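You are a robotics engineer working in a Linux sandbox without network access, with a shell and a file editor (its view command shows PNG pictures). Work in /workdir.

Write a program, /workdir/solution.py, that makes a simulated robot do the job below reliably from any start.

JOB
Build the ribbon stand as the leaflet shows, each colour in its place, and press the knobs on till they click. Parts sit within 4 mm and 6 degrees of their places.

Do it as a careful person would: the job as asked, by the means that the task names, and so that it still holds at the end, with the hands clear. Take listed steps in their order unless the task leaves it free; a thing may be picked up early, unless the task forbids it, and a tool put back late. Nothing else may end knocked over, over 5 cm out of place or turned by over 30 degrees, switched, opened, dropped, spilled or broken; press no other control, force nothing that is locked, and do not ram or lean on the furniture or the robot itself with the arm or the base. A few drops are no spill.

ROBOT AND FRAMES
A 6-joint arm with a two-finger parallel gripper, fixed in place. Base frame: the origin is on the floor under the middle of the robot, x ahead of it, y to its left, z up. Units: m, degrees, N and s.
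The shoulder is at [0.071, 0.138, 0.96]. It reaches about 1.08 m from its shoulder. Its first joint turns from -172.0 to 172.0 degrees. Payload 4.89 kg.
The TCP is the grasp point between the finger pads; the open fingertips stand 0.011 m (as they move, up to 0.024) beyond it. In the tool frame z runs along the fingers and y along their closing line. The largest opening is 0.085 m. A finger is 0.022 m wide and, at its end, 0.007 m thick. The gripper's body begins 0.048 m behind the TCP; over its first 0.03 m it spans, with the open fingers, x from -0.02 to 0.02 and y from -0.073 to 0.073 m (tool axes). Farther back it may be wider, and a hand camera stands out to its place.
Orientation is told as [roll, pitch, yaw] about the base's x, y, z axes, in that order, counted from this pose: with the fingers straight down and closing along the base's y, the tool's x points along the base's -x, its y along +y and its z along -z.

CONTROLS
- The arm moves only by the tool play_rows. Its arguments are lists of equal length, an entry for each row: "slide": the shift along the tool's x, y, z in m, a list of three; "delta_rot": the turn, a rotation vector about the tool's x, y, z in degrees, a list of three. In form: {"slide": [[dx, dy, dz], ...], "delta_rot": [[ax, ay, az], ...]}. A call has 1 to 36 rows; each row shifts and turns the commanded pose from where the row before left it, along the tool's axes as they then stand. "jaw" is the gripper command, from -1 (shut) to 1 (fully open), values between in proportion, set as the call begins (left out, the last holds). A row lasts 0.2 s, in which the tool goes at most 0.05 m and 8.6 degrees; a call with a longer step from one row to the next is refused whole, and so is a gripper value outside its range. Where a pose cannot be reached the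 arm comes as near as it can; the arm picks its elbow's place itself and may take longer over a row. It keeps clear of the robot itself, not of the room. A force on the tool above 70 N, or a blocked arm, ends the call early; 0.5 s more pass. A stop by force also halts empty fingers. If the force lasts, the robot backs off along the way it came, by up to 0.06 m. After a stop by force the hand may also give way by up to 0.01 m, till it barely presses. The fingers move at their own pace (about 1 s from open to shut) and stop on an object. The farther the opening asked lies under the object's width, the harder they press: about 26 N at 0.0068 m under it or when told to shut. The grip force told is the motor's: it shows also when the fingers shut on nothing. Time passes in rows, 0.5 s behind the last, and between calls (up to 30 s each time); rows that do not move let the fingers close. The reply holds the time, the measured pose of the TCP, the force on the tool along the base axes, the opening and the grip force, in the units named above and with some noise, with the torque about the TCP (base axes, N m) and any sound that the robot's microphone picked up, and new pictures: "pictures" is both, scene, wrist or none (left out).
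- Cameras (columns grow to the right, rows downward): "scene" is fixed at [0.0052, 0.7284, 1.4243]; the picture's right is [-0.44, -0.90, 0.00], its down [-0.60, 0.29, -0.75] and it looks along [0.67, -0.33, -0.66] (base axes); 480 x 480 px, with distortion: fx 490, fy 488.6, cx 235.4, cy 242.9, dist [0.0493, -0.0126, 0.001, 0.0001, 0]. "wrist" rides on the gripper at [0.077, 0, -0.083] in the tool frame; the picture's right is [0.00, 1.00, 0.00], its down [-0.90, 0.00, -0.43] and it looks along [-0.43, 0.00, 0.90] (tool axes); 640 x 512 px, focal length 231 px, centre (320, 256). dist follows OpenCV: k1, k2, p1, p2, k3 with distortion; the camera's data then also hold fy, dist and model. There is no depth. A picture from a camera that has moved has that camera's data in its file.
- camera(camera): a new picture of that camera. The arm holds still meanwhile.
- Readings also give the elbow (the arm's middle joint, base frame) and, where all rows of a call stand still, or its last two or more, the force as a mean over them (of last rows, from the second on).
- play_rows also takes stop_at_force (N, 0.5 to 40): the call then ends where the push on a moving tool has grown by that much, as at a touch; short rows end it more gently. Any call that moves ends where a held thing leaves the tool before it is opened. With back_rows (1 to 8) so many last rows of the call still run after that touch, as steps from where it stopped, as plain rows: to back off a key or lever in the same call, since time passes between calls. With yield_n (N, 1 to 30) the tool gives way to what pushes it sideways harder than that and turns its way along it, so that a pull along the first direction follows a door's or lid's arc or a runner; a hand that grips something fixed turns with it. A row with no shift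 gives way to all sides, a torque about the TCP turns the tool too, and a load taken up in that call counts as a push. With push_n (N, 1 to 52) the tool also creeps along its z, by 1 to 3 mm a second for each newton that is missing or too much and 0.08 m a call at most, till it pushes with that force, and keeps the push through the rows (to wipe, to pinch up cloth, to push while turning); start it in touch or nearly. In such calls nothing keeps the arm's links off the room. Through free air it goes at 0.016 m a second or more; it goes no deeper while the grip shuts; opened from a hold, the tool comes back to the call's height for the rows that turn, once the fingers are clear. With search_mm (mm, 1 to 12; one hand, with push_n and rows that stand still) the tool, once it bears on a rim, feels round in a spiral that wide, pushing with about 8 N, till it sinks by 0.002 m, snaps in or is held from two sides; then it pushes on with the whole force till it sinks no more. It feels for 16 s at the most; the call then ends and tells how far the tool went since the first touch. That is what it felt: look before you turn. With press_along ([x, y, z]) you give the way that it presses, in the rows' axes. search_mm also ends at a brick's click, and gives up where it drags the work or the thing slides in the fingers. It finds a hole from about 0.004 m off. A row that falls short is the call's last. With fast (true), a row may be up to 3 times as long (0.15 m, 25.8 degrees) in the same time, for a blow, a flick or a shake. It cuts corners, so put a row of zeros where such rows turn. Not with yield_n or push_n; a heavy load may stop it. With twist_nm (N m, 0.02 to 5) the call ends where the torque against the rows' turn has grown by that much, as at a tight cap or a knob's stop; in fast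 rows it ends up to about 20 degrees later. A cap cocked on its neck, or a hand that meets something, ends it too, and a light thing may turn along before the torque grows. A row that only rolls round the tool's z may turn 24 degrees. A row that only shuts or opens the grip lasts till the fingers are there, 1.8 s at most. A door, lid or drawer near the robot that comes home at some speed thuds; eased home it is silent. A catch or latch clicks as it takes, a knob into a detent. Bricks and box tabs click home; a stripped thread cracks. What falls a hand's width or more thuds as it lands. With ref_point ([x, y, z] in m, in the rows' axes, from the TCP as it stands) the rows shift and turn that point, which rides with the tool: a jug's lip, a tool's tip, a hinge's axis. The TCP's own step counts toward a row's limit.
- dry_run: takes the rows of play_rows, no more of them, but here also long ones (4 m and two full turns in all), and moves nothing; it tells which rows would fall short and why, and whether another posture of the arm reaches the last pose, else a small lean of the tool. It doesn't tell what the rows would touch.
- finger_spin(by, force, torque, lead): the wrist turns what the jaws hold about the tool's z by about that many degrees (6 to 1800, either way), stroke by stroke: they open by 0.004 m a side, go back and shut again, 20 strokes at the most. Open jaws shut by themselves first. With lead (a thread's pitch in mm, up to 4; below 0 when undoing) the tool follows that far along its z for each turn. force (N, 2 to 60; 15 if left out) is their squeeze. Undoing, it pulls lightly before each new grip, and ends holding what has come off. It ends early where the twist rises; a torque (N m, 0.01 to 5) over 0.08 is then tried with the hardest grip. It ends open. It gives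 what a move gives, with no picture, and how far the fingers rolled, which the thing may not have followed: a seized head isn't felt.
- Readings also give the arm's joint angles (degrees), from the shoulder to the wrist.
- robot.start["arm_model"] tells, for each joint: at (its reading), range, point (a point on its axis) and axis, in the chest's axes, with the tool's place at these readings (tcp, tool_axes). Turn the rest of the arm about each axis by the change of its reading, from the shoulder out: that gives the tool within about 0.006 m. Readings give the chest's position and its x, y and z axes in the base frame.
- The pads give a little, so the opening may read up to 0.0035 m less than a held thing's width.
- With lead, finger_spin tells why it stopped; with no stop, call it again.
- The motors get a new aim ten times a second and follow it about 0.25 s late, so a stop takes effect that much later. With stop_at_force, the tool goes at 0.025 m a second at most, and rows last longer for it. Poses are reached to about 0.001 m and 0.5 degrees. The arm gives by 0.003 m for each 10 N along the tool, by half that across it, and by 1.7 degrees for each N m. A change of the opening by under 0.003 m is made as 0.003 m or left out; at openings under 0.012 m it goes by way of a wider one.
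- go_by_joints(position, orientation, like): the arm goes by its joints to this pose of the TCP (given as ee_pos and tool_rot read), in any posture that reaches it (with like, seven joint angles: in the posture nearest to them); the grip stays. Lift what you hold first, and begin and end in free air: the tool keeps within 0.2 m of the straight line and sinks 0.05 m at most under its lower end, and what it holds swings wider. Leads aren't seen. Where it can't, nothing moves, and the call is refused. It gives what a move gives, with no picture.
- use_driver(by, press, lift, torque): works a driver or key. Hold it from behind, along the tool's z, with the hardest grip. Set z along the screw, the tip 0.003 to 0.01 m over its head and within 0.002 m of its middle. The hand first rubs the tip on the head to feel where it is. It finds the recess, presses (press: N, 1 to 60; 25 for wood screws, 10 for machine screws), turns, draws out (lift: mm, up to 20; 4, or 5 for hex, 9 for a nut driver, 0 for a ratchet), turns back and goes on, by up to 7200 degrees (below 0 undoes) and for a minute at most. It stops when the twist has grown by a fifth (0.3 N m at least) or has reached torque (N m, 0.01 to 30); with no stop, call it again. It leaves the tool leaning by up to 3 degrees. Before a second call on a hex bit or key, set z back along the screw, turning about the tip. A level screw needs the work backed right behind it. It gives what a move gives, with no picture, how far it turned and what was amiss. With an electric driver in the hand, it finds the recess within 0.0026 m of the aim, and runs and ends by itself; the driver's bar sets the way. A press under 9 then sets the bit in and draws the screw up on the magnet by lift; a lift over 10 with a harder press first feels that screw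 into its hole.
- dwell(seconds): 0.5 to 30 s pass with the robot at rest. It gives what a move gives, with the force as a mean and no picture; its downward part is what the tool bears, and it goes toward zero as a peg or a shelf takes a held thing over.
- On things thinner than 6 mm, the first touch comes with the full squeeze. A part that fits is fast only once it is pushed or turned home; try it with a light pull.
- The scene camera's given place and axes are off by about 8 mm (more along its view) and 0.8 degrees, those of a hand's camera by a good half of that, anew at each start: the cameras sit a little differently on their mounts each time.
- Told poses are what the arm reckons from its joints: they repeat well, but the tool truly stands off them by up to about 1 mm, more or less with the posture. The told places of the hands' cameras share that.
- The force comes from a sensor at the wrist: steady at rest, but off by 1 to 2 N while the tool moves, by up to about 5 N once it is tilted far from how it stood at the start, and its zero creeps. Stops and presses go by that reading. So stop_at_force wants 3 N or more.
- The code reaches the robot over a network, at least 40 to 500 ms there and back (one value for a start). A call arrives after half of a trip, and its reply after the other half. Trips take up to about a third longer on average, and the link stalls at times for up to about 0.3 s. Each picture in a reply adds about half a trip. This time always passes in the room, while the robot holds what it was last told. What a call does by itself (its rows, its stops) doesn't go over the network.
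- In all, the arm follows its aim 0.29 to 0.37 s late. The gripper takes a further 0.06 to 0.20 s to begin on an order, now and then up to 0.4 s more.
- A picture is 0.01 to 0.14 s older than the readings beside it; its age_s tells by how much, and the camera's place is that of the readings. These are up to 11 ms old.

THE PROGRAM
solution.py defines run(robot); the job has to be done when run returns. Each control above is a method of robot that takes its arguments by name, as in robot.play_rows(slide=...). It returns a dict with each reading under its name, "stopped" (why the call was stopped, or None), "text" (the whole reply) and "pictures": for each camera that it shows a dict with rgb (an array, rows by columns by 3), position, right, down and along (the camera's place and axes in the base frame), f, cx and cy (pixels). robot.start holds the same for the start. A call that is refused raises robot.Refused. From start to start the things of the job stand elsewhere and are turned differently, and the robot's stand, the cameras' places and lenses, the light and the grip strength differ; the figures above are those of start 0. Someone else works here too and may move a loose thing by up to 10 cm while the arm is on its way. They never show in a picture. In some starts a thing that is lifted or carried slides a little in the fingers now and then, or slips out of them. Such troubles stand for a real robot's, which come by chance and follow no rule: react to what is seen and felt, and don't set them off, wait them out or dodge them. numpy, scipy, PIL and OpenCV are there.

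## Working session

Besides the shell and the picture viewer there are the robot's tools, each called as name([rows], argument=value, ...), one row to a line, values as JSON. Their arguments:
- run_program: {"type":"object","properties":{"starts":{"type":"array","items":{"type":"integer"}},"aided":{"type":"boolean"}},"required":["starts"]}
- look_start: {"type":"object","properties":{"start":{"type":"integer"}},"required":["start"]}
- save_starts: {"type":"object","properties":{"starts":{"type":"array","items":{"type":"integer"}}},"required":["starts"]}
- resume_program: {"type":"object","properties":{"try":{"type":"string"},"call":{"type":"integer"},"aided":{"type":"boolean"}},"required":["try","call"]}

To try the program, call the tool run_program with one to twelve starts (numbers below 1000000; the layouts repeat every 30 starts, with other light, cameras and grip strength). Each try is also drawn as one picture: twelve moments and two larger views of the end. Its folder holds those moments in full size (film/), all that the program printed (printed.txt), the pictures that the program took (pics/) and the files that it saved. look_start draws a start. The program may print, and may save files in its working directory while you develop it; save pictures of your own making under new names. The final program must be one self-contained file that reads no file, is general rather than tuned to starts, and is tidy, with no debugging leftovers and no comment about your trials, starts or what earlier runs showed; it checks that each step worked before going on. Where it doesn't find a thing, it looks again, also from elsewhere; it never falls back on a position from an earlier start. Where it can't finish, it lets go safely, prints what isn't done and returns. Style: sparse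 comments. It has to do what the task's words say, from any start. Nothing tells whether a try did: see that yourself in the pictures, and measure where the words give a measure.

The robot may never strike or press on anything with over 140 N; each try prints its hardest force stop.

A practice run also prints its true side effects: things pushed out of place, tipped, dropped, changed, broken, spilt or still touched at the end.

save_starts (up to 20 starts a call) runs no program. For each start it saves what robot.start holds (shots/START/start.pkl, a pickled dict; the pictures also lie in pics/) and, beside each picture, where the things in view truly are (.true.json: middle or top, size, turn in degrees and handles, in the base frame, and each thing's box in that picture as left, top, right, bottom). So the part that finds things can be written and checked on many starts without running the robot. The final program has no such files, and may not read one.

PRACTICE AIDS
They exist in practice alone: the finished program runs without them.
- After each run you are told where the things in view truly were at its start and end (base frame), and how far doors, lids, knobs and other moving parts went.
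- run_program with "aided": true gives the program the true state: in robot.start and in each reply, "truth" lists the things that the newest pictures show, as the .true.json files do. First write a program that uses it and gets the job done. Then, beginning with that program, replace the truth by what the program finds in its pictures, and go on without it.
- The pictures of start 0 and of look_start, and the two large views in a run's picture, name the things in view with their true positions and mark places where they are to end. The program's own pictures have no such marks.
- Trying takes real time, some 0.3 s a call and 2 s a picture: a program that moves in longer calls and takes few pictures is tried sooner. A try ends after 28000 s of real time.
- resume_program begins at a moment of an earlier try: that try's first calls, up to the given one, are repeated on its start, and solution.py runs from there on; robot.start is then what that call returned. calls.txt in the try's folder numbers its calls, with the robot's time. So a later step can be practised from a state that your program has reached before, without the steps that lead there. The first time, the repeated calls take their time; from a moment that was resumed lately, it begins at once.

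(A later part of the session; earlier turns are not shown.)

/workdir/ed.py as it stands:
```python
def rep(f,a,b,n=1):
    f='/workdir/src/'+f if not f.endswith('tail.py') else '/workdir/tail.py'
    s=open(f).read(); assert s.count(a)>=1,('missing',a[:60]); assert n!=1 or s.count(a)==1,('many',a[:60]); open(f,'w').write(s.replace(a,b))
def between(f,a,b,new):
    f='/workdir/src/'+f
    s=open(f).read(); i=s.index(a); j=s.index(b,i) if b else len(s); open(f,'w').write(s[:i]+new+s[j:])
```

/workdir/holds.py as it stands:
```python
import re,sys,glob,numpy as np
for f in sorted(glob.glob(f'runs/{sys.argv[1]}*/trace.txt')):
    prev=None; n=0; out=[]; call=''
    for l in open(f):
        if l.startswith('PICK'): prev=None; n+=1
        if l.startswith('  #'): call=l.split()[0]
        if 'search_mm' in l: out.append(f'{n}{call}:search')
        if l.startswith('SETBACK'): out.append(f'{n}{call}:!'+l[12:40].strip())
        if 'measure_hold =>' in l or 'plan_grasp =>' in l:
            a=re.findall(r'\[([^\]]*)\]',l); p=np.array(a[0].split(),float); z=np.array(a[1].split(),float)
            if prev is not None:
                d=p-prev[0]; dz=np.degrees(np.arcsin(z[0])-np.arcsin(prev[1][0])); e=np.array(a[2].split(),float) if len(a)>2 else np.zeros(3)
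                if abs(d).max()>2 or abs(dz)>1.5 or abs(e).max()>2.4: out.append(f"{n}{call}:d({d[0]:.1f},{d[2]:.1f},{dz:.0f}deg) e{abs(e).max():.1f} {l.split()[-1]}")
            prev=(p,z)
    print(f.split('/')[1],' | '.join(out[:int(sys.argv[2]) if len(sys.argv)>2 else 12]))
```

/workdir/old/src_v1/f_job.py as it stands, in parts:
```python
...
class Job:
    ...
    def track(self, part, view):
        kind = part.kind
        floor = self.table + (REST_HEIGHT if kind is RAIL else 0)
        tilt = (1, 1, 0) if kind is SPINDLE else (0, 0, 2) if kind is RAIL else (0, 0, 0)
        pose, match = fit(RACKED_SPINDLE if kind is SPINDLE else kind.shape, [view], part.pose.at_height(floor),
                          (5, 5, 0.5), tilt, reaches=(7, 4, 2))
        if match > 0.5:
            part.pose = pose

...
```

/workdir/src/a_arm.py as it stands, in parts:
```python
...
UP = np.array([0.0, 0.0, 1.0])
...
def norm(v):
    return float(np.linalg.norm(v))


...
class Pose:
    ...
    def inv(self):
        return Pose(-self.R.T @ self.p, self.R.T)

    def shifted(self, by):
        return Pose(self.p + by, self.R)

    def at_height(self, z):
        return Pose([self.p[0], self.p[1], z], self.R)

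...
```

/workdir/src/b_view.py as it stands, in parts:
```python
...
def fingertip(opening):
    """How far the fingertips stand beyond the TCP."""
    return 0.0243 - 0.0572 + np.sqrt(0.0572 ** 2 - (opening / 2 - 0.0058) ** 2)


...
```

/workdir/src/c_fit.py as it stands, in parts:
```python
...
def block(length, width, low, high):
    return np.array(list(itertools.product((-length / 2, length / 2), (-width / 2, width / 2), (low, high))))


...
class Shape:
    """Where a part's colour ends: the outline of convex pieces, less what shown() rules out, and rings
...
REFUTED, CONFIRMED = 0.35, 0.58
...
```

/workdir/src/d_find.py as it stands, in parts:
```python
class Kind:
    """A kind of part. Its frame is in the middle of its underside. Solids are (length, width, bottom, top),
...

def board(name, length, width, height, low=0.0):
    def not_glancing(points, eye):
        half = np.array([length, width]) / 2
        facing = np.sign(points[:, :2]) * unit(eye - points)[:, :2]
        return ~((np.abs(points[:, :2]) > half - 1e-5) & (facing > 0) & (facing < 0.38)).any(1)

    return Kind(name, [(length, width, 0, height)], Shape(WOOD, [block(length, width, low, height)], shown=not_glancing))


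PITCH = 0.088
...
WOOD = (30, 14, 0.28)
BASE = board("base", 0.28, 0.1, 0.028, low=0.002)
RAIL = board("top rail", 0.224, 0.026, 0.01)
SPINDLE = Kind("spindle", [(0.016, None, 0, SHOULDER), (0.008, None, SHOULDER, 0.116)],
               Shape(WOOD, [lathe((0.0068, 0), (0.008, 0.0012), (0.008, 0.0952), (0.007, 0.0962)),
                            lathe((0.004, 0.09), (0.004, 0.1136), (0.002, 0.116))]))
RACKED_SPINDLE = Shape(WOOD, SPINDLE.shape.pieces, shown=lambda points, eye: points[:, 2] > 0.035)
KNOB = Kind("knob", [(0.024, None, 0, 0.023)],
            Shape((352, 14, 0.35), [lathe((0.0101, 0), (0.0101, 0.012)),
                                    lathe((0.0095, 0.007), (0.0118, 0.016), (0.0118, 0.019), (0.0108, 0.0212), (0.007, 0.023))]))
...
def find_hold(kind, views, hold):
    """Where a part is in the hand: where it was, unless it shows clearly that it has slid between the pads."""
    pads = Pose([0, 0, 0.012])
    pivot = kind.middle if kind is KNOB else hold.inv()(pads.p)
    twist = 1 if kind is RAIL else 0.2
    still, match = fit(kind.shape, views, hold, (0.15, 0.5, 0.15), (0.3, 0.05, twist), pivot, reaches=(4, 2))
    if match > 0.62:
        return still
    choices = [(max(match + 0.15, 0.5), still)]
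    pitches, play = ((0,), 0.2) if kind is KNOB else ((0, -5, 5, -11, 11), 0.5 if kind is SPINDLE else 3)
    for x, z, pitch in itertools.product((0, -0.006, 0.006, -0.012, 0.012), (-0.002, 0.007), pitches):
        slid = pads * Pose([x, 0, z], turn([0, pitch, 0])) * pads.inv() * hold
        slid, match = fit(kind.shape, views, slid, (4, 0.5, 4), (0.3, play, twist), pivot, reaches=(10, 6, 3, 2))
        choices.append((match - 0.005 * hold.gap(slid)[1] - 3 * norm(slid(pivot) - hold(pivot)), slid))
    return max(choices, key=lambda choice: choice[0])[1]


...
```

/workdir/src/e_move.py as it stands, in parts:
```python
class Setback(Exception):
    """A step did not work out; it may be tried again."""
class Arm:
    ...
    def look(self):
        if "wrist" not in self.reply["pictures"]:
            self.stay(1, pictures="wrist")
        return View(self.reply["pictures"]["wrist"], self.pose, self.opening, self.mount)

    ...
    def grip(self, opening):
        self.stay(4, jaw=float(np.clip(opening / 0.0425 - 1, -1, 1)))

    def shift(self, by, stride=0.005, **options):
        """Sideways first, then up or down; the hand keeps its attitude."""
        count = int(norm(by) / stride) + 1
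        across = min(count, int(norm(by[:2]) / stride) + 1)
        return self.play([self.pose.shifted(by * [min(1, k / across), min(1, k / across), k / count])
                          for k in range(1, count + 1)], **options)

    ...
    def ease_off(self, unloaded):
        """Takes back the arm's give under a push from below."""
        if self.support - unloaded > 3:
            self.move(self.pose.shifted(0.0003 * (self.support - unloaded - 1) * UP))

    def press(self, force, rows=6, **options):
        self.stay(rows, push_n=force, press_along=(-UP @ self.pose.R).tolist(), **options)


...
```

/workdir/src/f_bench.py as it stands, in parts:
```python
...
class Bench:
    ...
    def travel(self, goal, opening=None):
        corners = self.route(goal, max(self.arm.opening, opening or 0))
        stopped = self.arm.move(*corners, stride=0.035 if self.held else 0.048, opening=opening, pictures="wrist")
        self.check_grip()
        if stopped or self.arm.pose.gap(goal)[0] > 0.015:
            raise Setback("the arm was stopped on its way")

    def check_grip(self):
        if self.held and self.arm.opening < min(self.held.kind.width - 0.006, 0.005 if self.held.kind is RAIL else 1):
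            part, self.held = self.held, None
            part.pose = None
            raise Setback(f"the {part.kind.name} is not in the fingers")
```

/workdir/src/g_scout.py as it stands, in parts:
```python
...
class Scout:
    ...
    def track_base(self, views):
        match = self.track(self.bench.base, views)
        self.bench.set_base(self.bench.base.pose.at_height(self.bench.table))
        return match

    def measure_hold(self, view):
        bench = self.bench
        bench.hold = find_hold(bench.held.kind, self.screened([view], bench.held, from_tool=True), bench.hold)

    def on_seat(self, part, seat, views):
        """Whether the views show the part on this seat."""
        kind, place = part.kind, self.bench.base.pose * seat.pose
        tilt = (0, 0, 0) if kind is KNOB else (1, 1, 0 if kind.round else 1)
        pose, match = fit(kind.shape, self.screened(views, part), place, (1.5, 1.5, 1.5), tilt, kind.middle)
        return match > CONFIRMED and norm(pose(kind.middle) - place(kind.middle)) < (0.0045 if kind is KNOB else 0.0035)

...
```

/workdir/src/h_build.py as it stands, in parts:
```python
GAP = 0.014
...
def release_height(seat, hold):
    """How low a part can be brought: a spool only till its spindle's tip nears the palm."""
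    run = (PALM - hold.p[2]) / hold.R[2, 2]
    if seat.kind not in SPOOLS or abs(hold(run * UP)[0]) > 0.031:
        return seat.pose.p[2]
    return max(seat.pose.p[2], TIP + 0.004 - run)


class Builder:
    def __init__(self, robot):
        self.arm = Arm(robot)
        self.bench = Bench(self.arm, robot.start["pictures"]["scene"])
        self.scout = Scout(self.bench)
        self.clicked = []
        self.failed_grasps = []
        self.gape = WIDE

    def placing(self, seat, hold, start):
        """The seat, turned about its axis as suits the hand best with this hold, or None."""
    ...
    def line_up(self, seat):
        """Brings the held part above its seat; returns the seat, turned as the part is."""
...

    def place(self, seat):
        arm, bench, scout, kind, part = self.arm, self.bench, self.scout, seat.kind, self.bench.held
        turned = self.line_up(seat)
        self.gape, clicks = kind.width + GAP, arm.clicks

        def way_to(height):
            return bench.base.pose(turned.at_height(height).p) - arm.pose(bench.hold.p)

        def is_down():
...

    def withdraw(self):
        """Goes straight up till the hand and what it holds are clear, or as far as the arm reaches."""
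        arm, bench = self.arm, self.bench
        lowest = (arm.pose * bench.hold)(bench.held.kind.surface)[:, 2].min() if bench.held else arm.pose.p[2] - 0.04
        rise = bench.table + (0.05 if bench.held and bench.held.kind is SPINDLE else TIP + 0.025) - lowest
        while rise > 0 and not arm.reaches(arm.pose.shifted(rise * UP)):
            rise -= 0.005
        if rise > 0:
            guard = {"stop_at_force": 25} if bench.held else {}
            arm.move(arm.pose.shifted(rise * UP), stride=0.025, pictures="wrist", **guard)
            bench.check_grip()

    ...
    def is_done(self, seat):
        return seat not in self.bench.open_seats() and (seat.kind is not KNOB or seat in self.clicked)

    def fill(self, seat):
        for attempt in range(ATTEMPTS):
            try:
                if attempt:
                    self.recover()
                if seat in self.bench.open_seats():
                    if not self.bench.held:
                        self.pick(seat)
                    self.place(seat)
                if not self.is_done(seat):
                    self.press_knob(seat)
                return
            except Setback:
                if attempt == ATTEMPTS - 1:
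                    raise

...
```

View /workdir/v/a.png

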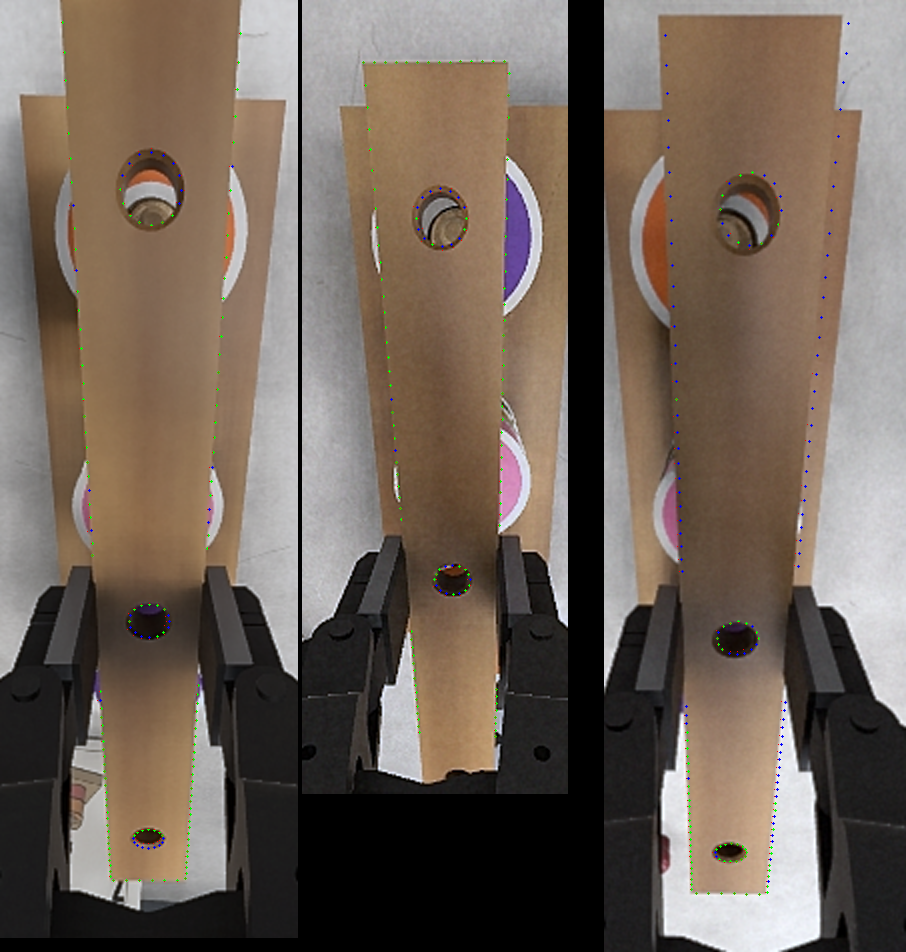

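```bash
cd /workdir && cat > p1.py <<'E'
from ed import *
rep('d_find.py','def board(name, length, width, height, low=0.0):','def board(name, length, width, height, low=0.0, holes=()):')
rep('d_find.py','''    return Kind(name, [(length, width, 0, height)], Shape(WOOD, [block(length, width, low, height)], shown=not_glancing))''',
'''    rings = [(np.array([x, 0, z]), 0.0055, -1) for x in holes for z in (0, height)]
    shape = Shape(WOOD, [block(length, width, low, height)], rings, not_glancing)
    return Kind(name, [(length, width, 0, height)], shape)''')
rep('d_find.py','RAIL = board("top rail", 0.224, 0.026, 0.01)','RAIL = board("top rail", 0.224, 0.026, 0.01, holes=(-PITCH, 0, PITCH))')
rep('d_find.py','    if match > 0.62:\n        return still','    if match > 0.5:\n        return still')
rep('d_find.py','(0.004, 0.1136), (0.002, 0.116))','(0.004, 0.1139), (0.002, 0.1163))')
rep('g_scout.py','def on_seat(self, part, seat, views):','def on_seat(self, part, seat, views, least=CONFIRMED):')
rep('g_scout.py','return match > CONFIRMED and norm(pose','return match > least and norm(pose')
between('h_build.py','    def place(self, seat):','    def withdraw(self):','''    def lower(self, seat, turned):
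        """Lowers the held part on to its seat, feeling for the hole where it bears on a rim."""
        arm, bench, scout, kind = self.arm, self.bench, self.scout, seat.kind

        def way_to(height):
            return bench.base.pose(turned.at_height(height).p) - arm.pose(bench.hold.p)

        def is_down():
            if self.has_clicked(seat):
                return True
            bench.check_grip()
            view = arm.look()
            if scout.track_base([view]) < REFUTED:
                raise Setback("the base is not where it was")
            slack = 0.005 if kind is KNOB else 0.003
            if -way_to(low)[2] > slack:
                scout.measure_hold(view)
            return -way_to(release_height(seat, bench.hold))[2] < slack

        low = release_height(seat, bench.hold)
        arm.shift(way_to(seat.mouth + 0.006), stop_at_force=6)
        bench.check_grip()
        arm.shift(way_to(low - 0.0025), 0.004, stop_at_force=6, pictures="wrist")
        for search in (4, 6):
            if is_down():
                return
            arm.press(10, search_mm=search)
            if not self.has_clicked(seat):
                arm.shift(way_to(low - 0.0025) * UP, 0.004, stop_at_force=6, pictures="wrist")
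        if not is_down():
            raise Setback(f"the {kind.name} did not go down")

    def place(self, seat):
        arm, bench, scout, kind, part = self.arm, self.bench, self.scout, seat.kind, self.bench.held
        turned = self.line_up(seat)
        self.gape, unloaded = kind.width + GAP, arm.support
        self.lower(seat, turned)
        if kind is KNOB:
            arm.press(26)
        arm.ease_off(unloaded)
        arm.grip(self.gape)
        bench.held = part.pose = None
        self.withdraw()
        views = [arm.look()]
        if scout.track_base(views) < REFUTED or not scout.on_seat(part, seat, views, REFUTED):
            raise Setback(f"the {kind.name} was not seen in its place")
        part.seat, part.pose = seat, bench.base.pose * seat.pose

    def has_clicked(self, seat):
        if seat.kind is KNOB and self.arm.clicks:
            self.pressed.add(seat)
        self.arm.clicks = 0
        return seat in self.pressed

    def press_knob(self, seat):
        """Presses a knob that sits on its spindle but has not clicked, with the shut fingertips."""
        arm, bench = self.arm, self.bench
        for R in (hand_axes(0, lean) for lean in (0, -12, -25)):
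            touch = Pose((KNOB.height + 0.007 * abs(R[2, 0])) * UP - fingertip(0) * R[:, 2], R)
            turned = self.placing(seat, touch.inv(), arm.pose)
            if turned:
                break
        else:
            raise Setback("the knob cannot be reached")
        home = bench.base.pose * turned * touch
        bench.travel(home.shifted(0.025 * UP), 0.0)
        arm.grip(0)
        unloaded = arm.support
        if arm.shift(-0.029 * UP, 0.004, stop_at_force=5):
            arm.press(34, rows=12)
            if arm.support - unloaded > 26 and abs(arm.pose.p[2] - home.p[2]) < 0.001:
                self.pressed.add(seat)
            arm.ease_off(unloaded)
        self.withdraw()
        if not self.has_clicked(seat):
            raise Setback("the knob did not click")

''')
rep('h_build.py','        self.clicked = []\n','        self.pressed = set()\n')
rep('h_build.py','(seat.kind is not KNOB or seat in self.clicked)','(seat.kind is not KNOB or self.has_clicked(seat))')
rep('h_build.py','''    def fill(self, seat):
        for attempt''','''    def fill(self, seat):
        self.arm.clicks = 0
        for attempt''')
E
python3 p1.py && sh mk.sh && export OMP_NUM_THREADS=1 && (python3 e15.py 0 > e15a.txt & python3 e15.py 1 > e15b.txt; wait; cat e15a.txt e15b.txt | cut -c1-260); cat e12.py
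```

```text
start15  sp0.92:78,91, sp0.91:83,90, sp0.93:95,89, gr0.97:96,96, or0.90:88,69, to0.94:91,89, kn0.90:79,91, kn0.89:95,95, kn0.89:94,95,
start21  sp0.93:95,93, sp0.94:47,[[-0.0948 -0.8018]]48,[[-0.1603 -0.8015]] sp0.91:91,89, gr0.97:97,97, or0.83:79,86, to0.93:93,83, kn0.83:94,92, kn0.86:95,95, kn0.91:94,10,[[7.5317 6.226 ]]
start9  sp0.92:88,93, sp0.91:88,94, sp0.92:93,88, gr0.97:97,96, or0.85:86,87, to0.86:85,89, kn0.90:95,87, kn0.88:73,81, kn0.61:94,90,
spindle 18 mean [-0.2  0.6 -0.4  0.6] sd [0.5 1.8 1.2 0.2] max [1.1 4.  2.9 0.7]
[ 0.3  0.3  0.8  0.6 -0.5 -0.2 -0.3 -0.   0.4 -0.5 -0.6 -0.3 -0.5 -1.1 -0.7 -0.6 -1.  -0.1]
green spool 6 mean [ 0.1 -0.1 -0.3  0.4] sd [0.6 0.3 1.8 0. ] max [1.  0.5 2.9 0.4]
orange spool 6 mean [-0.7  0.3  0.7  0.5] sd [0.2 0.1 0.1 0. ] max [1.  0.4 0.9 0.5]
top rail 6 mean [-0.  -0.   0.1  0.6] sd [0.  0.1 0.1 0. ] max [0.1 0.2 0.2 0.7]
knob 17 mean [-0.3  0.6 -0.9  0.1] sd [0.5 0.8 1.7 0. ] max [1.1 2.  4.5 0.1]
from dev import *
import time
G=lib(); globals().update(G)
class R: pass
for run in sys.argv[1:]:
    L=load(run); r=R(); r.start=L[0]; B=Builder(r); P=[x for x in pics(L) if 'ee_pos' in x]; V=[]
    for x in P[1:11]: B.arm.read(x); V.append(B.arm.look())
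    T=[t for x in P[:11] for t in x.get('truth',[])]
    for close in ([],V[5:10]):
        t0=time.time(); ok=B.scout.identify(V[:5],close); b=B.bench
        print(run,ok,round(time.time()-t0,1),round(b.table,4),(B.arm.mount.error.p*1e3).round(1),list(b.fixtures),[p.pose and round(min(norm((p.pose.p-t['centre'])[:2]) for t in T if p.kind.name in t['name'].replace(' ribbon',''))*1e3,1) for p in [b.base]+b.parts])
```

```bash
cd /workdir && export OMP_NUM_THREADS=1 && python3 e15.py 0 | cut -c1-260; python3 e12.py 009_start0 009_start3 009_start20 | cut -c1-220
```

```text
start0  sp0.89:92,88, sp0.86:90,80, sp0.87:90,88, gr0.97:97,96, or0.87:87,87, to0.83:81,87, kn0.93:72,64, kn0.90:94,91, kn0.87:84,69,
start20  sp0.86:83,92, sp0.90:85,90, sp0.93:87,83, gr0.97:97,97, or0.89:84,86, to0.86:93,88, kn0.87:95,86, kn0.92:94,82, kn0.87:94,93,
start3  sp0.91:92,91, sp0.90:58,[[-0.0304 -0.0367]]57,[[-0.0398 -0.0403]] sp0.93:88,87, gr0.97:97,97, or0.83:86,87, to0.92:85,91, kn0.84:78,72, kn0.90:95,6,[[-0.8257  4.5042]] kn0.87:95,95,
spindle 18 mean [-0.9  0.1  0.6  0.6] sd [2.7 3.3 2.1 0.2] max [10.6  8.9  5.3  0.8]
[ -1.4   0.4   1.8  -0.3  -0.2  -4.2   1.3  -0.9   0.9  -1.   -1.   -0.9   1.    0.5  -1.6 -10.6  -0.3   0.4]
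green spool 6 mean [-0.2  0.   0.5  0.4] sd [0.6 0.4 1.6 0. ] max [0.9 0.8 2.6 0.5]
orange spool 6 mean [-0.8  0.5  0.7  0.4] sd [0.1 0.1 0.2 0. ] max [0.9 0.6 0.9 0.5]
top rail 6 mean [ 0.  -0.1  0.1  0.5] sd [0.1 0.3 0.3 0. ] max [0.1 0.5 0.5 0.6]
knob 17 mean [-0.5  0.6  0.7  0.1] sd [0.5 0.7 1.6 0. ] max [1.6 1.9 3.9 0.1]
009_start0 False 2.0 0.7399 [  5.5   2.5 -11. ] ['leaflet', 'rest', 'rack'] [1.2, 2.7, 2.9, 3.9, 1.9, 0.9, 1.7, 2.0, None, 2.1, 1.9, 1.7, 0.5, 1.8, 1.1]
009_start0 False 2.8 0.7406 [  7.6   3.4 -10.7] ['leaflet', 'rest', 'rack'] [0.5, 0.9, 0.1, 1.5, 1.3, 0.9, 0.5, 0.3, None, 1.3, 0.5, 0.6, 0.4, 1.1, 0.8]
009_start3 True 2.5 0.7398 [-5.2 -0.4 -9.3] ['leaflet', 'rest', 'rack'] [0.4, 0.7, 1.0, 0.6, 0.3, 0.9, 0.0, 0.5, 0.4, 0.7, 0.4, 0.2, 0.3, 0.8, 0.4]
009_start3 True 3.3 0.7396 [-4.7 -1.  -9.4] ['leaflet', 'rest', 'rack'] [0.6, 0.9, 1.2, 0.7, 0.4, 0.6, 0.3, 0.2, 0.8, 0.3, 0.8, 0.4, 0.4, 0.8, 0.4]
009_start20 True 2.3 0.7399 [-0.1  1.7  1.2] ['leaflet', 'rest', 'rack'] [1.3, 1.9, 2.0, 3.4, 2.5, 2.5, 1.6, 1.3, 1.9, 1.3, 2.0, 2.6, 1.8, 2.3, 2.4]
009_start20 True 2.9 0.7399 [-0.1  1.9  1.4] ['leaflet', 'rest', 'rack'] [0.4, 0.9, 0.8, 2.1, 1.5, 1.3, 0.9, 0.6, 1.5, 0.3, 0.6, 1.6, 1.3, 0.7, 1.2]
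```

run_program(starts=[0,1,2,4,5,7,8,10,11,12,14,16], aided=true)

```text
start 0: the program ran to its end; ended at 556 s after 163 calls; force stops 0; side effects: none; picture: runs/010_start0/film.png
truly, at the start (base frame, m): ribbon stand base middle [0.755, 0.492, 0.754], turned -60.0 degrees; spindle middle [0.541, 0.775, 0.798], turned -45.0 degrees; spindle middle [0.58, 0.736, 0.798], turned -45.0 degrees; spindle middle [0.618, 0.697, 0.798], turned -45.0 degrees; red ribbon spool middle [0.971, 0.158, 0.756], turned 58.0 degrees; orange ribbon spool middle [0.808, 0.207, 0.756], turned 124.0 degrees; green ribbon spool middle [0.681, 0.371, 0.751], turned 146.0 degrees; yellow ribbon spool middle [1.078, 0.266, 0.751], turned 131.0 degrees; pink ribbon spool middle [1.014, 0.32, 0.751], turned -145.0 degrees; blue ribbon spool middle [0.877, 0.308, 0.756], turned 11.0 degrees; purple ribbon spool middle [1.052, 0.061, 0.756], turned -76.0 degrees; top rail middle [0.495, 0.651, 0.759], turned -45.0 degrees; knob middle [0.601, 0.456, 0.751], turned -2.0 degrees; knob middle [0.479, 0.442, 0.751], turned -157.0 degrees; knob middle [0.512, 0.739, 0.751], turned -107.0 degrees
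truly, at the end (base frame, m): ribbon stand base middle [0.755, 0.492, 0.754], turned -60.0 degrees; red ribbon spool middle [0.711, 0.569, 0.784], turned 68.0 degrees; orange ribbon spool middle [0.711, 0.569, 0.817], turned 144.0 degrees; green ribbon spool middle [0.756, 0.493, 0.779], turned -35.0 degrees; yellow ribbon spool middle [0.755, 0.492, 0.801], turned 151.0 degrees; pink ribbon spool middle [0.756, 0.493, 0.823], turned -125.0 degrees; blue ribbon spool middle [0.8, 0.416, 0.784], turned -49.0 degrees; purple ribbon spool middle [0.8, 0.417, 0.817], turned -56.0 degrees; top rail middle [0.755, 0.492, 0.845], turned -60.0 degrees; knob middle [0.711, 0.568, 0.862], turned 0.0 degrees; knob middle [0.755, 0.492, 0.862], turned -168.0 degrees; knob middle [0.8, 0.416, 0.862], turned -136.0 degrees
The ribbon stand is built.
[] cpu 22

start 1: the program ran to its end; ended at 508 s after 154 calls; force stops 0; side effects: none; picture: runs/010_start1/film.png
truly, at the start (base frame, m): ribbon stand base middle [0.587, 0.396, 0.754], turned -119.0 degrees; spindle middle [0.435, 0.668, 0.798], turned -45.0 degrees; spindle middle [0.474, 0.629, 0.798], turned -45.0 degrees; spindle middle [0.513, 0.59, 0.798], turned -45.0 degrees; red ribbon spool middle [0.88, 0.307, 0.756], turned -52.0 degrees; orange ribbon spool middle [0.571, 0.101, 0.756], turned 20.0 degrees; green ribbon spool middle [0.871, 0.096, 0.751], turned 108.0 degrees; yellow ribbon spool middle [0.712, 0.265, 0.751], turned 84.0 degrees; pink ribbon spool middle [0.755, 0.067, 0.751], turned -73.0 degrees; blue ribbon spool middle [0.638, 0.166, 0.756], turned 46.0 degrees; purple ribbon spool middle [0.864, -0.104, 0.756], turned 76.0 degrees; top rail middle [0.389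, 0.544, 0.759], turned -45.0 degrees; knob middle [0.469, 0.555, 0.751], turned 169.0 degrees; knob middle [0.454, 0.257, 0.751], turned -161.0 degrees; knob middle [0.258, 0.614, 0.751], turned 33.0 degrees
truly, at the end (base frame, m): ribbon stand base middle [0.587, 0.395, 0.754], turned -119.0 degrees; red ribbon spool middle [0.63, 0.472, 0.784], turned -1.0 degrees; orange ribbon spool middle [0.63, 0.473, 0.817], turned 11.0 degrees; green ribbon spool middle [0.587, 0.395, 0.779], turned 138.0 degrees; yellow ribbon spool middle [0.588, 0.395, 0.801], turned 86.0 degrees; pink ribbon spool middle [0.588, 0.395, 0.823], turned -62.0 degrees; blue ribbon spool middle [0.545, 0.318, 0.784], turned 17.0 degrees; purple ribbon spool middle [0.546, 0.318, 0.817], turned 88.0 degrees; top rail middle [0.587, 0.395, 0.845], turned -119.0 degrees; knob middle [0.587, 0.395, 0.862], turned 120.0 degrees; knob middle [0.63, 0.472, 0.862], turned 170.0 degrees; knob middle [0.545, 0.318, 0.862], turned -36.0 degrees
The ribbon stand is built.
[] cpu 20

start 2: the program ran to its end; ended at 544 s after 174 calls; force stops 0; side effects: none; picture: runs/010_start2/film.png
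truly, at the start (base frame, m): ribbon stand base middle [0.624, 0.353, 0.754], turned -58.0 degrees; spindle middle [0.435, 0.668, 0.798], turned -45.0 degrees; spindle middle [0.474, 0.629, 0.798], turned -45.0 degrees; spindle middle [0.513, 0.59, 0.798], turned -45.0 degrees; red ribbon spool middle [0.848, 0.258, 0.756], turned 26.0 degrees; orange ribbon spool middle [0.719, 0.458, 0.756], turned -95.0 degrees; green ribbon spool middle [0.563, 0.203, 0.751], turned 10.0 degrees; yellow ribbon spool middle [0.793, -0.028, 0.751], turned -15.0 degrees; pink ribbon spool middle [0.991, -0.051, 0.751], turned 88.0 degrees; blue ribbon spool middle [1.023, 0.208, 0.756], turned -52.0 degrees; purple ribbon spool middle [0.735, 0.17, 0.756], turned 114.0 degrees; top rail middle [0.389, 0.544, 0.759], turned -45.0 degrees; knob middle [0.385, 0.651, 0.751], turned -31.0 degrees; knob middle [0.265, 0.527, 0.751], turned 135.0 degrees; knob middle [0.252, 0.608, 0.751], turned 112.0 degrees
truly, at the end (base frame, m): ribbon stand base middle [0.623, 0.352, 0.754], turned -58.0 degrees; red ribbon spool middle [0.578, 0.428, 0.784], turned 108.0 degrees; orange ribbon spool middle [0.578, 0.428, 0.817], turned -94.0 degrees; green ribbon spool middle [0.624, 0.352, 0.779], turned 32.0 degrees; yellow ribbon spool middle [0.624, 0.353, 0.801], turned -48.0 degrees; pink ribbon spool middle [0.623, 0.352, 0.823], turned 132.0 degrees; blue ribbon spool middle [0.669, 0.277, 0.784], turned 89.0 degrees; purple ribbon spool middle [0.67, 0.277, 0.817], turned 125.0 degrees; top rail middle [0.622, 0.352, 0.845], turned -59.0 degrees; knob middle [0.577, 0.427, 0.862], turned -49.0 degrees; knob middle [0.623, 0.352, 0.862], turned 107.0 degrees; knob middle [0.669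, 0.277, 0.862], turned 63.0 degrees
The ribbon stand is built.
['yellow spool is not in the fingers', 'pink spool is not between the fingers'] cpu 23

start 4: the program ran to its end; ended at 533 s after 152 calls; force stops 0; side effects: none; picture: runs/010_start4/film.png
truly, at the start (base frame, m): ribbon stand base middle [0.611, 0.452, 0.754], turned -133.0 degrees; spindle middle [0.399, 0.774, 0.798], turned -45.0 degrees; spindle middle [0.438, 0.736, 0.798], turned -45.0 degrees; spindle middle [0.477, 0.697, 0.798], turned -45.0 degrees; red ribbon spool middle [0.785, 0.126, 0.756], turned -59.0 degrees; orange ribbon spool middle [0.777, 0.374, 0.756], turned -38.0 degrees; green ribbon spool middle [0.469, 0.31, 0.751], turned 131.0 degrees; yellow ribbon spool middle [0.897, 0.005, 0.751], turned -58.0 degrees; pink ribbon spool middle [0.826, 0.298, 0.751], turned -81.0 degrees; blue ribbon spool middle [0.615, 0.214, 0.756], turned 108.0 degrees; purple ribbon spool middle [0.927, 0.107, 0.756], turned 134.0 degrees; top rail middle [0.353, 0.651, 0.759], turned -45.0 degrees; knob middle [0.431, 0.418, 0.751], turned 14.0 degrees; knob middle [0.371, 0.388, 0.751], turned 99.0 degrees; knob middle [0.34, 0.857, 0.751], turned -19.0 degrees
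truly, at the end (base frame, m): ribbon stand base middle [0.61, 0.449, 0.754], turned -132.0 degrees; red ribbon spool middle [0.67, 0.514, 0.784], turned -76.0 degrees; orange ribbon spool middle [0.67, 0.514, 0.817], turned -80.0 degrees; green ribbon spool middle [0.61, 0.45, 0.779], turned 19.0 degrees; yellow ribbon spool middle [0.611, 0.449, 0.801], turned -50.0 degrees; pink ribbon spool middle [0.611, 0.449, 0.823], turned -103.0 degrees; blue ribbon spool middle [0.551, 0.385, 0.784], turned 56.0 degrees; purple ribbon spool middle [0.552, 0.384, 0.817], turned 112.0 degrees; top rail middle [0.61, 0.45, 0.845], turned -132.0 degrees; knob middle [0.669, 0.514, 0.862], turned -37.0 degrees; knob middle [0.61, 0.449, 0.862], turned 38.0 degrees; knob middle [0.551, 0.385, 0.862], turned -103.0 degrees
The ribbon stand is built.
[] cpu 19

start 5: the program ran to its end; ended at 443 s after 153 calls; force stops 0; side effects: none; picture: runs/010_start5/film.png
truly, at the start (base frame, m): ribbon stand base middle [0.564, 0.527, 0.754], turned -50.0 degrees; spindle middle [0.399, 0.845, 0.798], turned -45.0 degrees; spindle middle [0.438, 0.806, 0.798], turned -45.0 degrees; spindle middle [0.477, 0.767, 0.798], turned -45.0 degrees; red ribbon spool middle [0.727, 0.148, 0.756], turned -98.0 degrees; orange ribbon spool middle [0.736, 0.593, 0.756], turned 4.0 degrees; green ribbon spool middle [0.629, 0.649, 0.751], turned 134.0 degrees; yellow ribbon spool middle [0.846, 0.2, 0.751], turned -137.0 degrees; pink ribbon spool middle [0.767, 0.364, 0.751], turned -133.0 degrees; blue ribbon spool middle [0.807, 0.47, 0.756], turned 51.0 degrees; purple ribbon spool middle [0.542, 0.377, 0.756], turned 94.0 degrees; top rail middle [0.353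, 0.721, 0.759], turned -45.0 degrees; knob middle [0.461, 0.478, 0.751], turned 140.0 degrees; knob middle [0.161, 0.767, 0.751], turned -140.0 degrees; knob middle [0.582, 0.721, 0.751], turned -170.0 degrees
truly, at the end (base frame, m): ribbon stand base middle [0.564, 0.527, 0.754], turned -50.0 degrees; red ribbon spool middle [0.508, 0.595, 0.784], turned -69.0 degrees; orange ribbon spool middle [0.508, 0.595, 0.817], turned 13.0 degrees; green ribbon spool middle [0.564, 0.527, 0.779], turned -157.0 degrees; yellow ribbon spool middle [0.564, 0.527, 0.801], turned -137.0 degrees; pink ribbon spool middle [0.565, 0.528, 0.823], turned -114.0 degrees; blue ribbon spool middle [0.62, 0.459, 0.784], turned 141.0 degrees; purple ribbon spool middle [0.621, 0.46, 0.817], turned 94.0 degrees; top rail middle [0.563, 0.527, 0.845], turned -50.0 degrees; knob middle [0.508, 0.595, 0.862], turned 140.0 degrees; knob middle [0.621, 0.46, 0.862], turned 180.0 degrees; knob middle [0.564, 0.528, 0.862], turned 179.0 degrees
The ribbon stand is built.
[] cpu 19

start 7: the program ran to its end; ended at 494 s after 158 calls; force stops 0; side effects: none; picture: runs/010_start7/film.png
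truly, at the start (base frame, m): ribbon stand base middle [0.443, 0.516, 0.754], turned 82.0 degrees; spindle middle [0.329, 0.845, 0.798], turned -45.0 degrees; spindle middle [0.368, 0.806, 0.798], turned -45.0 degrees; spindle middle [0.407, 0.767, 0.798], turned -45.0 degrees; red ribbon spool middle [0.872, 0.188, 0.756], turned 133.0 degrees; orange ribbon spool middle [0.656, 0.418, 0.756], turned -63.0 degrees; green ribbon spool middle [0.573, 0.279, 0.751], turned -127.0 degrees; yellow ribbon spool middle [0.698, 0.263, 0.751], turned -31.0 degrees; pink ribbon spool middle [0.636, 0.634, 0.751], turned -173.0 degrees; blue ribbon spool middle [0.888, 0.435, 0.756], turned 34.0 degrees; purple ribbon spool middle [0.64, 0.211, 0.756], turned -47.0 degrees; top rail middle [0.283, 0.721, 0.759], turned -45.0 degrees; knob middle [0.316, 0.806, 0.751], turned 139.0 degrees; knob middle [0.54, 0.753, 0.751], turned -152.0 degrees; knob middle [0.491, 0.773, 0.751], turned 75.0 degrees
truly, at the end (base frame, m): ribbon stand base middle [0.443, 0.515, 0.754], turned 82.0 degrees; red ribbon spool middle [0.43, 0.428, 0.784], turned -175.0 degrees; orange ribbon spool middle [0.431, 0.428, 0.817], turned -71.0 degrees; green ribbon spool middle [0.444, 0.515, 0.779], turned -175.0 degrees; yellow ribbon spool middle [0.444, 0.516, 0.801], turned -10.0 degrees; pink ribbon spool middle [0.443, 0.516, 0.823], turned 169.0 degrees; blue ribbon spool middle [0.456, 0.602, 0.784], turned 105.0 degrees; purple ribbon spool middle [0.457, 0.603, 0.817], turned -46.0 degrees; top rail middle [0.443, 0.516, 0.845], turned -99.0 degrees; knob middle [0.456, 0.603, 0.862], turned 101.0 degrees; knob middle [0.43, 0.428, 0.862], turned 179.0 degrees; knob middle [0.443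, 0.515, 0.862], turned 38.0 degrees
The ribbon stand is built.
[] cpu 18

start 8: the program ran to its end; ended at 525 s after 158 calls; force stops 0; side effects: none; picture: runs/010_start8/film.png
truly, at the start (base frame, m): ribbon stand base middle [0.733, 0.479, 0.754], turned -49.0 degrees; spindle middle [0.47, 0.774, 0.798], turned -45.0 degrees; spindle middle [0.509, 0.736, 0.798], turned -45.0 degrees; spindle middle [0.548, 0.697, 0.798], turned -45.0 degrees; red ribbon spool middle [0.921, 0.045, 0.756], turned 142.0 degrees; orange ribbon spool middle [0.894, 0.165, 0.756], turned -167.0 degrees; green ribbon spool middle [0.559, 0.333, 0.751], turned 3.0 degrees; yellow ribbon spool middle [1.014, 0.093, 0.751], turned -21.0 degrees; pink ribbon spool middle [0.759, 0.147, 0.751], turned 98.0 degrees; blue ribbon spool middle [0.979, 0.415, 0.756], turned -123.0 degrees; purple ribbon spool middle [0.828, 0.271, 0.756], turned 31.0 degrees; top rail middle [0.424, 0.651, 0.759], turned -45.0 degrees; knob middle [0.463, 0.486, 0.751], turned 172.0 degrees; knob middle [0.217, 0.636, 0.751], turned 61.0 degrees; knob middle [0.649, 0.378, 0.751], turned -37.0 degrees
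truly, at the end (base frame, m): ribbon stand base middle [0.733, 0.479, 0.754], turned -49.0 degrees; red ribbon spool middle [0.675, 0.546, 0.784], turned 94.0 degrees; orange ribbon spool middle [0.676, 0.546, 0.817], turned -136.0 degrees; green ribbon spool middle [0.732, 0.48, 0.779], turned -165.0 degrees; yellow ribbon spool middle [0.732, 0.479, 0.801], turned 50.0 degrees; pink ribbon spool middle [0.733, 0.479, 0.823], turned 139.0 degrees; blue ribbon spool middle [0.79, 0.413, 0.784], turned -121.0 degrees; purple ribbon spool middle [0.791, 0.412, 0.817], turned 42.0 degrees; top rail middle [0.733, 0.478, 0.845], turned -49.0 degrees; knob middle [0.732, 0.479, 0.862], turned 164.0 degrees; knob middle [0.79, 0.413, 0.862], turned 23.0 degrees; knob middle [0.675, 0.545, 0.862], turned -29.0 degrees
The ribbon stand is built.
['green spool is not where it was'] cpu 21

start 10: the program ran to its end; ended at 523 s after 160 calls; force stops 0; side effects: none; picture: runs/010_start10/film.png
truly, at the start (base frame, m): ribbon stand base middle [0.474, 0.443, 0.754], turned -49.0 degrees; spindle middle [0.435, 0.81, 0.798], turned -45.0 degrees; spindle middle [0.474, 0.771, 0.798], turned -45.0 degrees; spindle middle [0.513, 0.732, 0.798], turned -45.0 degrees; red ribbon spool middle [0.705, 0.382, 0.756], turned -119.0 degrees; orange ribbon spool middle [0.933, 0.106, 0.756], turned 114.0 degrees; green ribbon spool middle [0.682, 0.549, 0.751], turned 179.0 degrees; yellow ribbon spool middle [0.819, 0.141, 0.751], turned 110.0 degrees; pink ribbon spool middle [0.773, 0.476, 0.751], turned 57.0 degrees; blue ribbon spool middle [0.919, 0.393, 0.756], turned -164.0 degrees; purple ribbon spool middle [0.692, 0.243, 0.756], turned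 129.0 degrees; top rail middle [0.389, 0.686, 0.759], turned -45.0 degrees; knob middle [0.532, 0.635, 0.751], turned -159.0 degrees; knob middle [0.601, 0.506, 0.751], turned -11.0 degrees; knob middle [0.32, 0.82, 0.751], turned 16.0 degrees
truly, at the end (base frame, m): ribbon stand base middle [0.475, 0.443, 0.754], turned -49.0 degrees; red ribbon spool middle [0.418, 0.51, 0.784], turned -98.0 degrees; orange ribbon spool middle [0.418, 0.51, 0.817], turned 154.0 degrees; green ribbon spool middle [0.475, 0.443, 0.779], turned -94.0 degrees; yellow ribbon spool middle [0.475, 0.443, 0.801], turned 107.0 degrees; pink ribbon spool middle [0.475, 0.442, 0.823], turned 78.0 degrees; blue ribbon spool middle [0.532, 0.376, 0.784], turned -44.0 degrees; purple ribbon spool middle [0.533, 0.376, 0.817], turned 150.0 degrees; top rail middle [0.474, 0.442, 0.845], turned -49.0 degrees; knob middle [0.475, 0.442, 0.862], turned -177.0 degrees; knob middle [0.417, 0.51, 0.862], turned 19.0 degrees; knob middle [0.532, 0.376, 0.862], turned -14.0 degrees
The ribbon stand is built.
['fingers met something on the way to the green spool'] cpu 21

start 11: the program ran to its end; ended at 518 s after 163 calls; force stops 0; side effects: none; picture: runs/010_start11/film.png
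truly, at the start (base frame, m): ribbon stand base middle [0.582, 0.399, 0.754], turned -44.0 degrees; spindle middle [0.399, 0.704, 0.798], turned -45.0 degrees; spindle middle [0.438, 0.665, 0.798], turned -45.0 degrees; spindle middle [0.477, 0.626, 0.798], turned -45.0 degrees; red ribbon spool middle [0.808, 0.062, 0.756], turned 132.0 degrees; orange ribbon spool middle [0.841, 0.227, 0.756], turned -119.0 degrees; green ribbon spool middle [0.495, 0.303, 0.751], turned 173.0 degrees; yellow ribbon spool middle [0.804, -0.072, 0.751], turned 60.0 degrees; pink ribbon spool middle [0.735, 0.244, 0.751], turned -55.0 degrees; blue ribbon spool middle [0.644, 0.153, 0.756], turned 56.0 degrees; top rail middle [0.353, 0.58, 0.759], turned -45.0 degrees; knob middle [0.424, 0.351, 0.751], turned -44.0 degrees; knob middle [0.293, 0.536, 0.751], turned 137.0 degrees; knob middle [0.399, 0.301, 0.751], turned 139.0 degrees
truly, at the end (base frame, m): ribbon stand base middle [0.581, 0.395, 0.754], turned -44.0 degrees; red ribbon spool middle [0.517, 0.456, 0.784], turned -172.0 degrees; orange ribbon spool middle [0.518, 0.456, 0.817], turned -93.0 degrees; green ribbon spool middle [0.581, 0.396, 0.779], turned -161.0 degrees; yellow ribbon spool middle [0.581, 0.396, 0.801], turned 86.0 degrees; pink ribbon spool middle [0.581, 0.395, 0.823], turned -43.0 degrees; blue ribbon spool middle [0.645, 0.335, 0.784], turned 82.0 degrees; purple ribbon spool middle [0.645, 0.334, 0.817], turned 125.0 degrees; top rail middle [0.58, 0.395, 0.845], turned -44.0 degrees; knob middle [0.517, 0.456, 0.862], turned -38.0 degrees; knob middle [0.645, 0.334, 0.862], turned 113.0 degrees; knob middle [0.581, 0.395, 0.862], turned 145.0 degrees; leaflet middle [0.779, 0.558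, 0.873], turned -48.0 degrees
The ribbon stand is built.
[] cpu 26

start 12: the program ran to its end; ended at 488 s after 153 calls; force stops 0; side effects: none; picture: runs/010_start12/film.png
truly, at the start (base frame, m): ribbon stand base middle [0.644, 0.538, 0.754], turned 129.0 degrees; spindle middle [0.399, 0.845, 0.798], turned -45.0 degrees; spindle middle [0.438, 0.806, 0.798], turned -45.0 degrees; spindle middle [0.477, 0.767, 0.798], turned -45.0 degrees; red ribbon spool middle [0.816, 0.154, 0.756], turned -121.0 degrees; orange ribbon spool middle [0.659, 0.302, 0.756], turned 116.0 degrees; green ribbon spool middle [0.763, 0.377, 0.751], turned 165.0 degrees; yellow ribbon spool middle [0.712, 0.191, 0.751], turned 151.0 degrees; pink ribbon spool middle [0.858, 0.284, 0.751], turned 176.0 degrees; blue ribbon spool middle [0.883, 0.41, 0.756], turned -137.0 degrees; purple ribbon spool middle [0.475, 0.448, 0.756], turned 73.0 degrees; top rail middle [0.353, 0.721, 0.759], turned -45.0 degrees; knob middle [0.402, 0.608, 0.751], turned 153.0 degrees; knob middle [0.235, 0.773, 0.751], turned 52.0 degrees; knob middle [0.489, 0.715, 0.751], turned 75.0 degrees
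truly, at the end (base frame, m): ribbon stand base middle [0.644, 0.538, 0.754], turned 129.0 degrees; red ribbon spool middle [0.7, 0.471, 0.784], turned -123.0 degrees; orange ribbon spool middle [0.7, 0.471, 0.817], turned 126.0 degrees; green ribbon spool middle [0.645, 0.538, 0.779], turned 165.0 degrees; yellow ribbon spool middle [0.644, 0.539, 0.801], turned 150.0 degrees; pink ribbon spool middle [0.644, 0.539, 0.823], turned -155.0 degrees; blue ribbon spool middle [0.588, 0.608, 0.784], turned 173.0 degrees; purple ribbon spool middle [0.588, 0.607, 0.817], turned 83.0 degrees; top rail middle [0.643, 0.538, 0.845], turned -51.0 degrees; knob middle [0.644, 0.538, 0.862], turned 131.0 degrees; knob middle [0.588, 0.607, 0.862], turned 22.0 degrees; knob middle [0.7, 0.471, 0.862], turned 46.0 degrees
The ribbon stand is built.
[] cpu 19

start 14: the program ran to its end; ended at 516 s after 154 calls; force stops 0; side effects: none; picture: runs/010_start14/film.png
truly, at the start (base frame, m): ribbon stand base middle [0.59, 0.559, 0.754], turned 170.0 degrees; spindle middle [0.4, 0.845, 0.798], turned -45.0 degrees; spindle middle [0.438, 0.806, 0.798], turned -45.0 degrees; spindle middle [0.477, 0.767, 0.798], turned -45.0 degrees; red ribbon spool middle [0.917, 0.187, 0.756], turned -80.0 degrees; orange ribbon spool middle [0.822, 0.396, 0.756], turned 79.0 degrees; green ribbon spool middle [0.696, 0.392, 0.751], turned 41.0 degrees; yellow ribbon spool middle [0.842, 0.077, 0.751], turned -25.0 degrees; pink ribbon spool middle [0.72, 0.17, 0.751], turned -81.0 degrees; blue ribbon spool middle [0.923, 0.332, 0.756], turned -34.0 degrees; purple ribbon spool middle [0.613, 0.305, 0.756], turned -40.0 degrees; top rail middle [0.354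, 0.721, 0.759], turned -45.0 degrees; knob middle [0.296, 0.926, 0.751], turned -86.0 degrees; knob middle [0.242, 0.648, 0.751], turned -103.0 degrees; knob middle [0.431, 0.733, 0.751], turned 79.0 degrees
truly, at the end (base frame, m): ribbon stand base middle [0.59, 0.559, 0.754], turned 170.0 degrees; red ribbon spool middle [0.676, 0.544, 0.784], turned -70.0 degrees; orange ribbon spool middle [0.677, 0.543, 0.817], turned 119.0 degrees; green ribbon spool middle [0.59, 0.558, 0.779], turned 110.0 degrees; yellow ribbon spool middle [0.59, 0.56, 0.801], turned 14.0 degrees; pink ribbon spool middle [0.59, 0.56, 0.823], turned -32.0 degrees; blue ribbon spool middle [0.504, 0.574, 0.784], turned 126.0 degrees; purple ribbon spool middle [0.504, 0.575, 0.817], turned -1.0 degrees; top rail middle [0.589, 0.559, 0.845], turned 169.0 degrees; knob middle [0.503, 0.575, 0.862], turned -95.0 degrees; knob middle [0.59, 0.559, 0.862], turned -104.0 degrees; knob middle [0.676, 0.543, 0.862], turned 88.0 degrees
The ribbon stand is built.
[] cpu 18

start 16: the program ran to its end; ended at 557 s after 160 calls; force stops 0; side effects: none; picture: runs/010_start16/film.png
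truly, at the start (base frame, m): ribbon stand base middle [0.331, 0.478, 0.754], turned -49.0 degrees; spindle middle [0.4, 0.774, 0.798], turned -45.0 degrees; spindle middle [0.438, 0.735, 0.798], turned -45.0 degrees; spindle middle [0.477, 0.697, 0.798], turned -45.0 degrees; red ribbon spool middle [0.571, 0.445, 0.756], turned -108.0 degrees; orange ribbon spool middle [0.654, 0.28, 0.756], turned 16.0 degrees; green ribbon spool middle [0.722, 0.538, 0.751], turned 36.0 degrees; yellow ribbon spool middle [0.901, 0.155, 0.751], turned -172.0 degrees; pink ribbon spool middle [0.712, 0.361, 0.751], turned 37.0 degrees; blue ribbon spool middle [0.509, 0.343, 0.756], turned 64.0 degrees; purple ribbon spool middle [0.815, 0.424, 0.756], turned -56.0 degrees; top rail middle [0.354, 0.651, 0.759], turned -45.0 degrees; knob middle [0.189, 0.655, 0.751], turned -163.0 degrees; knob middle [0.163, 0.6, 0.751], turned 25.0 degrees; knob middle [0.626, 0.568, 0.751], turned -70.0 degrees
truly, at the end (base frame, m): ribbon stand base middle [0.33, 0.476, 0.754], turned -49.0 degrees; red ribbon spool middle [0.272, 0.544, 0.784], turned -87.0 degrees; orange ribbon spool middle [0.272, 0.543, 0.817], turned 57.0 degrees; green ribbon spool middle [0.331, 0.477, 0.779], turned 117.0 degrees; yellow ribbon spool middle [0.33, 0.477, 0.801], turned -91.0 degrees; pink ribbon spool middle [0.33, 0.477, 0.823], turned 58.0 degrees; blue ribbon spool middle [0.389, 0.41, 0.784], turned 85.0 degrees; purple ribbon spool middle [0.389, 0.41, 0.817], turned -36.0 degrees; top rail middle [0.33, 0.476, 0.845], turned -49.0 degrees; knob middle [0.33, 0.476, 0.862], turned 179.0 degrees; knob middle [0.272, 0.543, 0.862], turned 6.0 degrees; knob middle [0.388, 0.41, 0.862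], turned -70.0 degrees
The ribbon stand is built.
['knob is not where it was'] cpu 22
```

```bash
cd /workdir; ls runs/010_start4; python3 holds.py 010 14; cat > forces.py <<'E'
import re,sys,glob,numpy as np
for f in sorted(glob.glob(f'runs/{sys.argv[1]}*/trace.txt')):
    n=0; out=[]
    for l in open(f):
        if l.startswith('PICK'): n+=1
        m=re.search(r' F \[([^\]]*)\]',l)
        if m:
            F=np.array(m.group(1).split(','),float)
            if np.hypot(*F[:2])>float(sys.argv[2]) or F[2]>28 or F[2]<-5: out.append(f"{n}{l.split()[0]}:{np.hypot(*F[:2]):.0f}/{F[2]:.0f}")
    print(f.split('/')[1],' '.join(out[:14]))
E
python3 forces.py 010 4
```

```text
calls.txt
film
film.png
log.pkl
pics
printed.txt
solution.py
trace.txt
010_start0 1#22:d(2.1,-2.4,-0deg) e2.3 0/0 | 1#23:search
010_start1 1#20:search | 2#32:search
010_start10 1#19:search | 3#40:search | 5#54:!fingers met something on the
010_start11 1#23:search | 2#35:search | 3#47:search
010_start12 
010_start14 
010_start16 2#28:search | 14#137:!knob is not where it was
010_start2 2#28:search | 3#40:search | 8#87:!yellow spool is not in the f | 11#113:!pink spool is not between th
010_start4 3#38:search | 14#142:d(0.6,5.1,0deg) e0.9 0/1
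010_start5 
010_start7 1#22:search | 2#34:search
010_start8 5#49:!green spool is not where it
010_start0 
010_start1 
010_start10 
010_start11 2#36:6/14
010_start12 
010_start14 
010_start16 
010_start2 2#29:6/9 2#30:7/5 3#41:5/11
010_start4 
010_start5 
010_start7 
010_start8 
```

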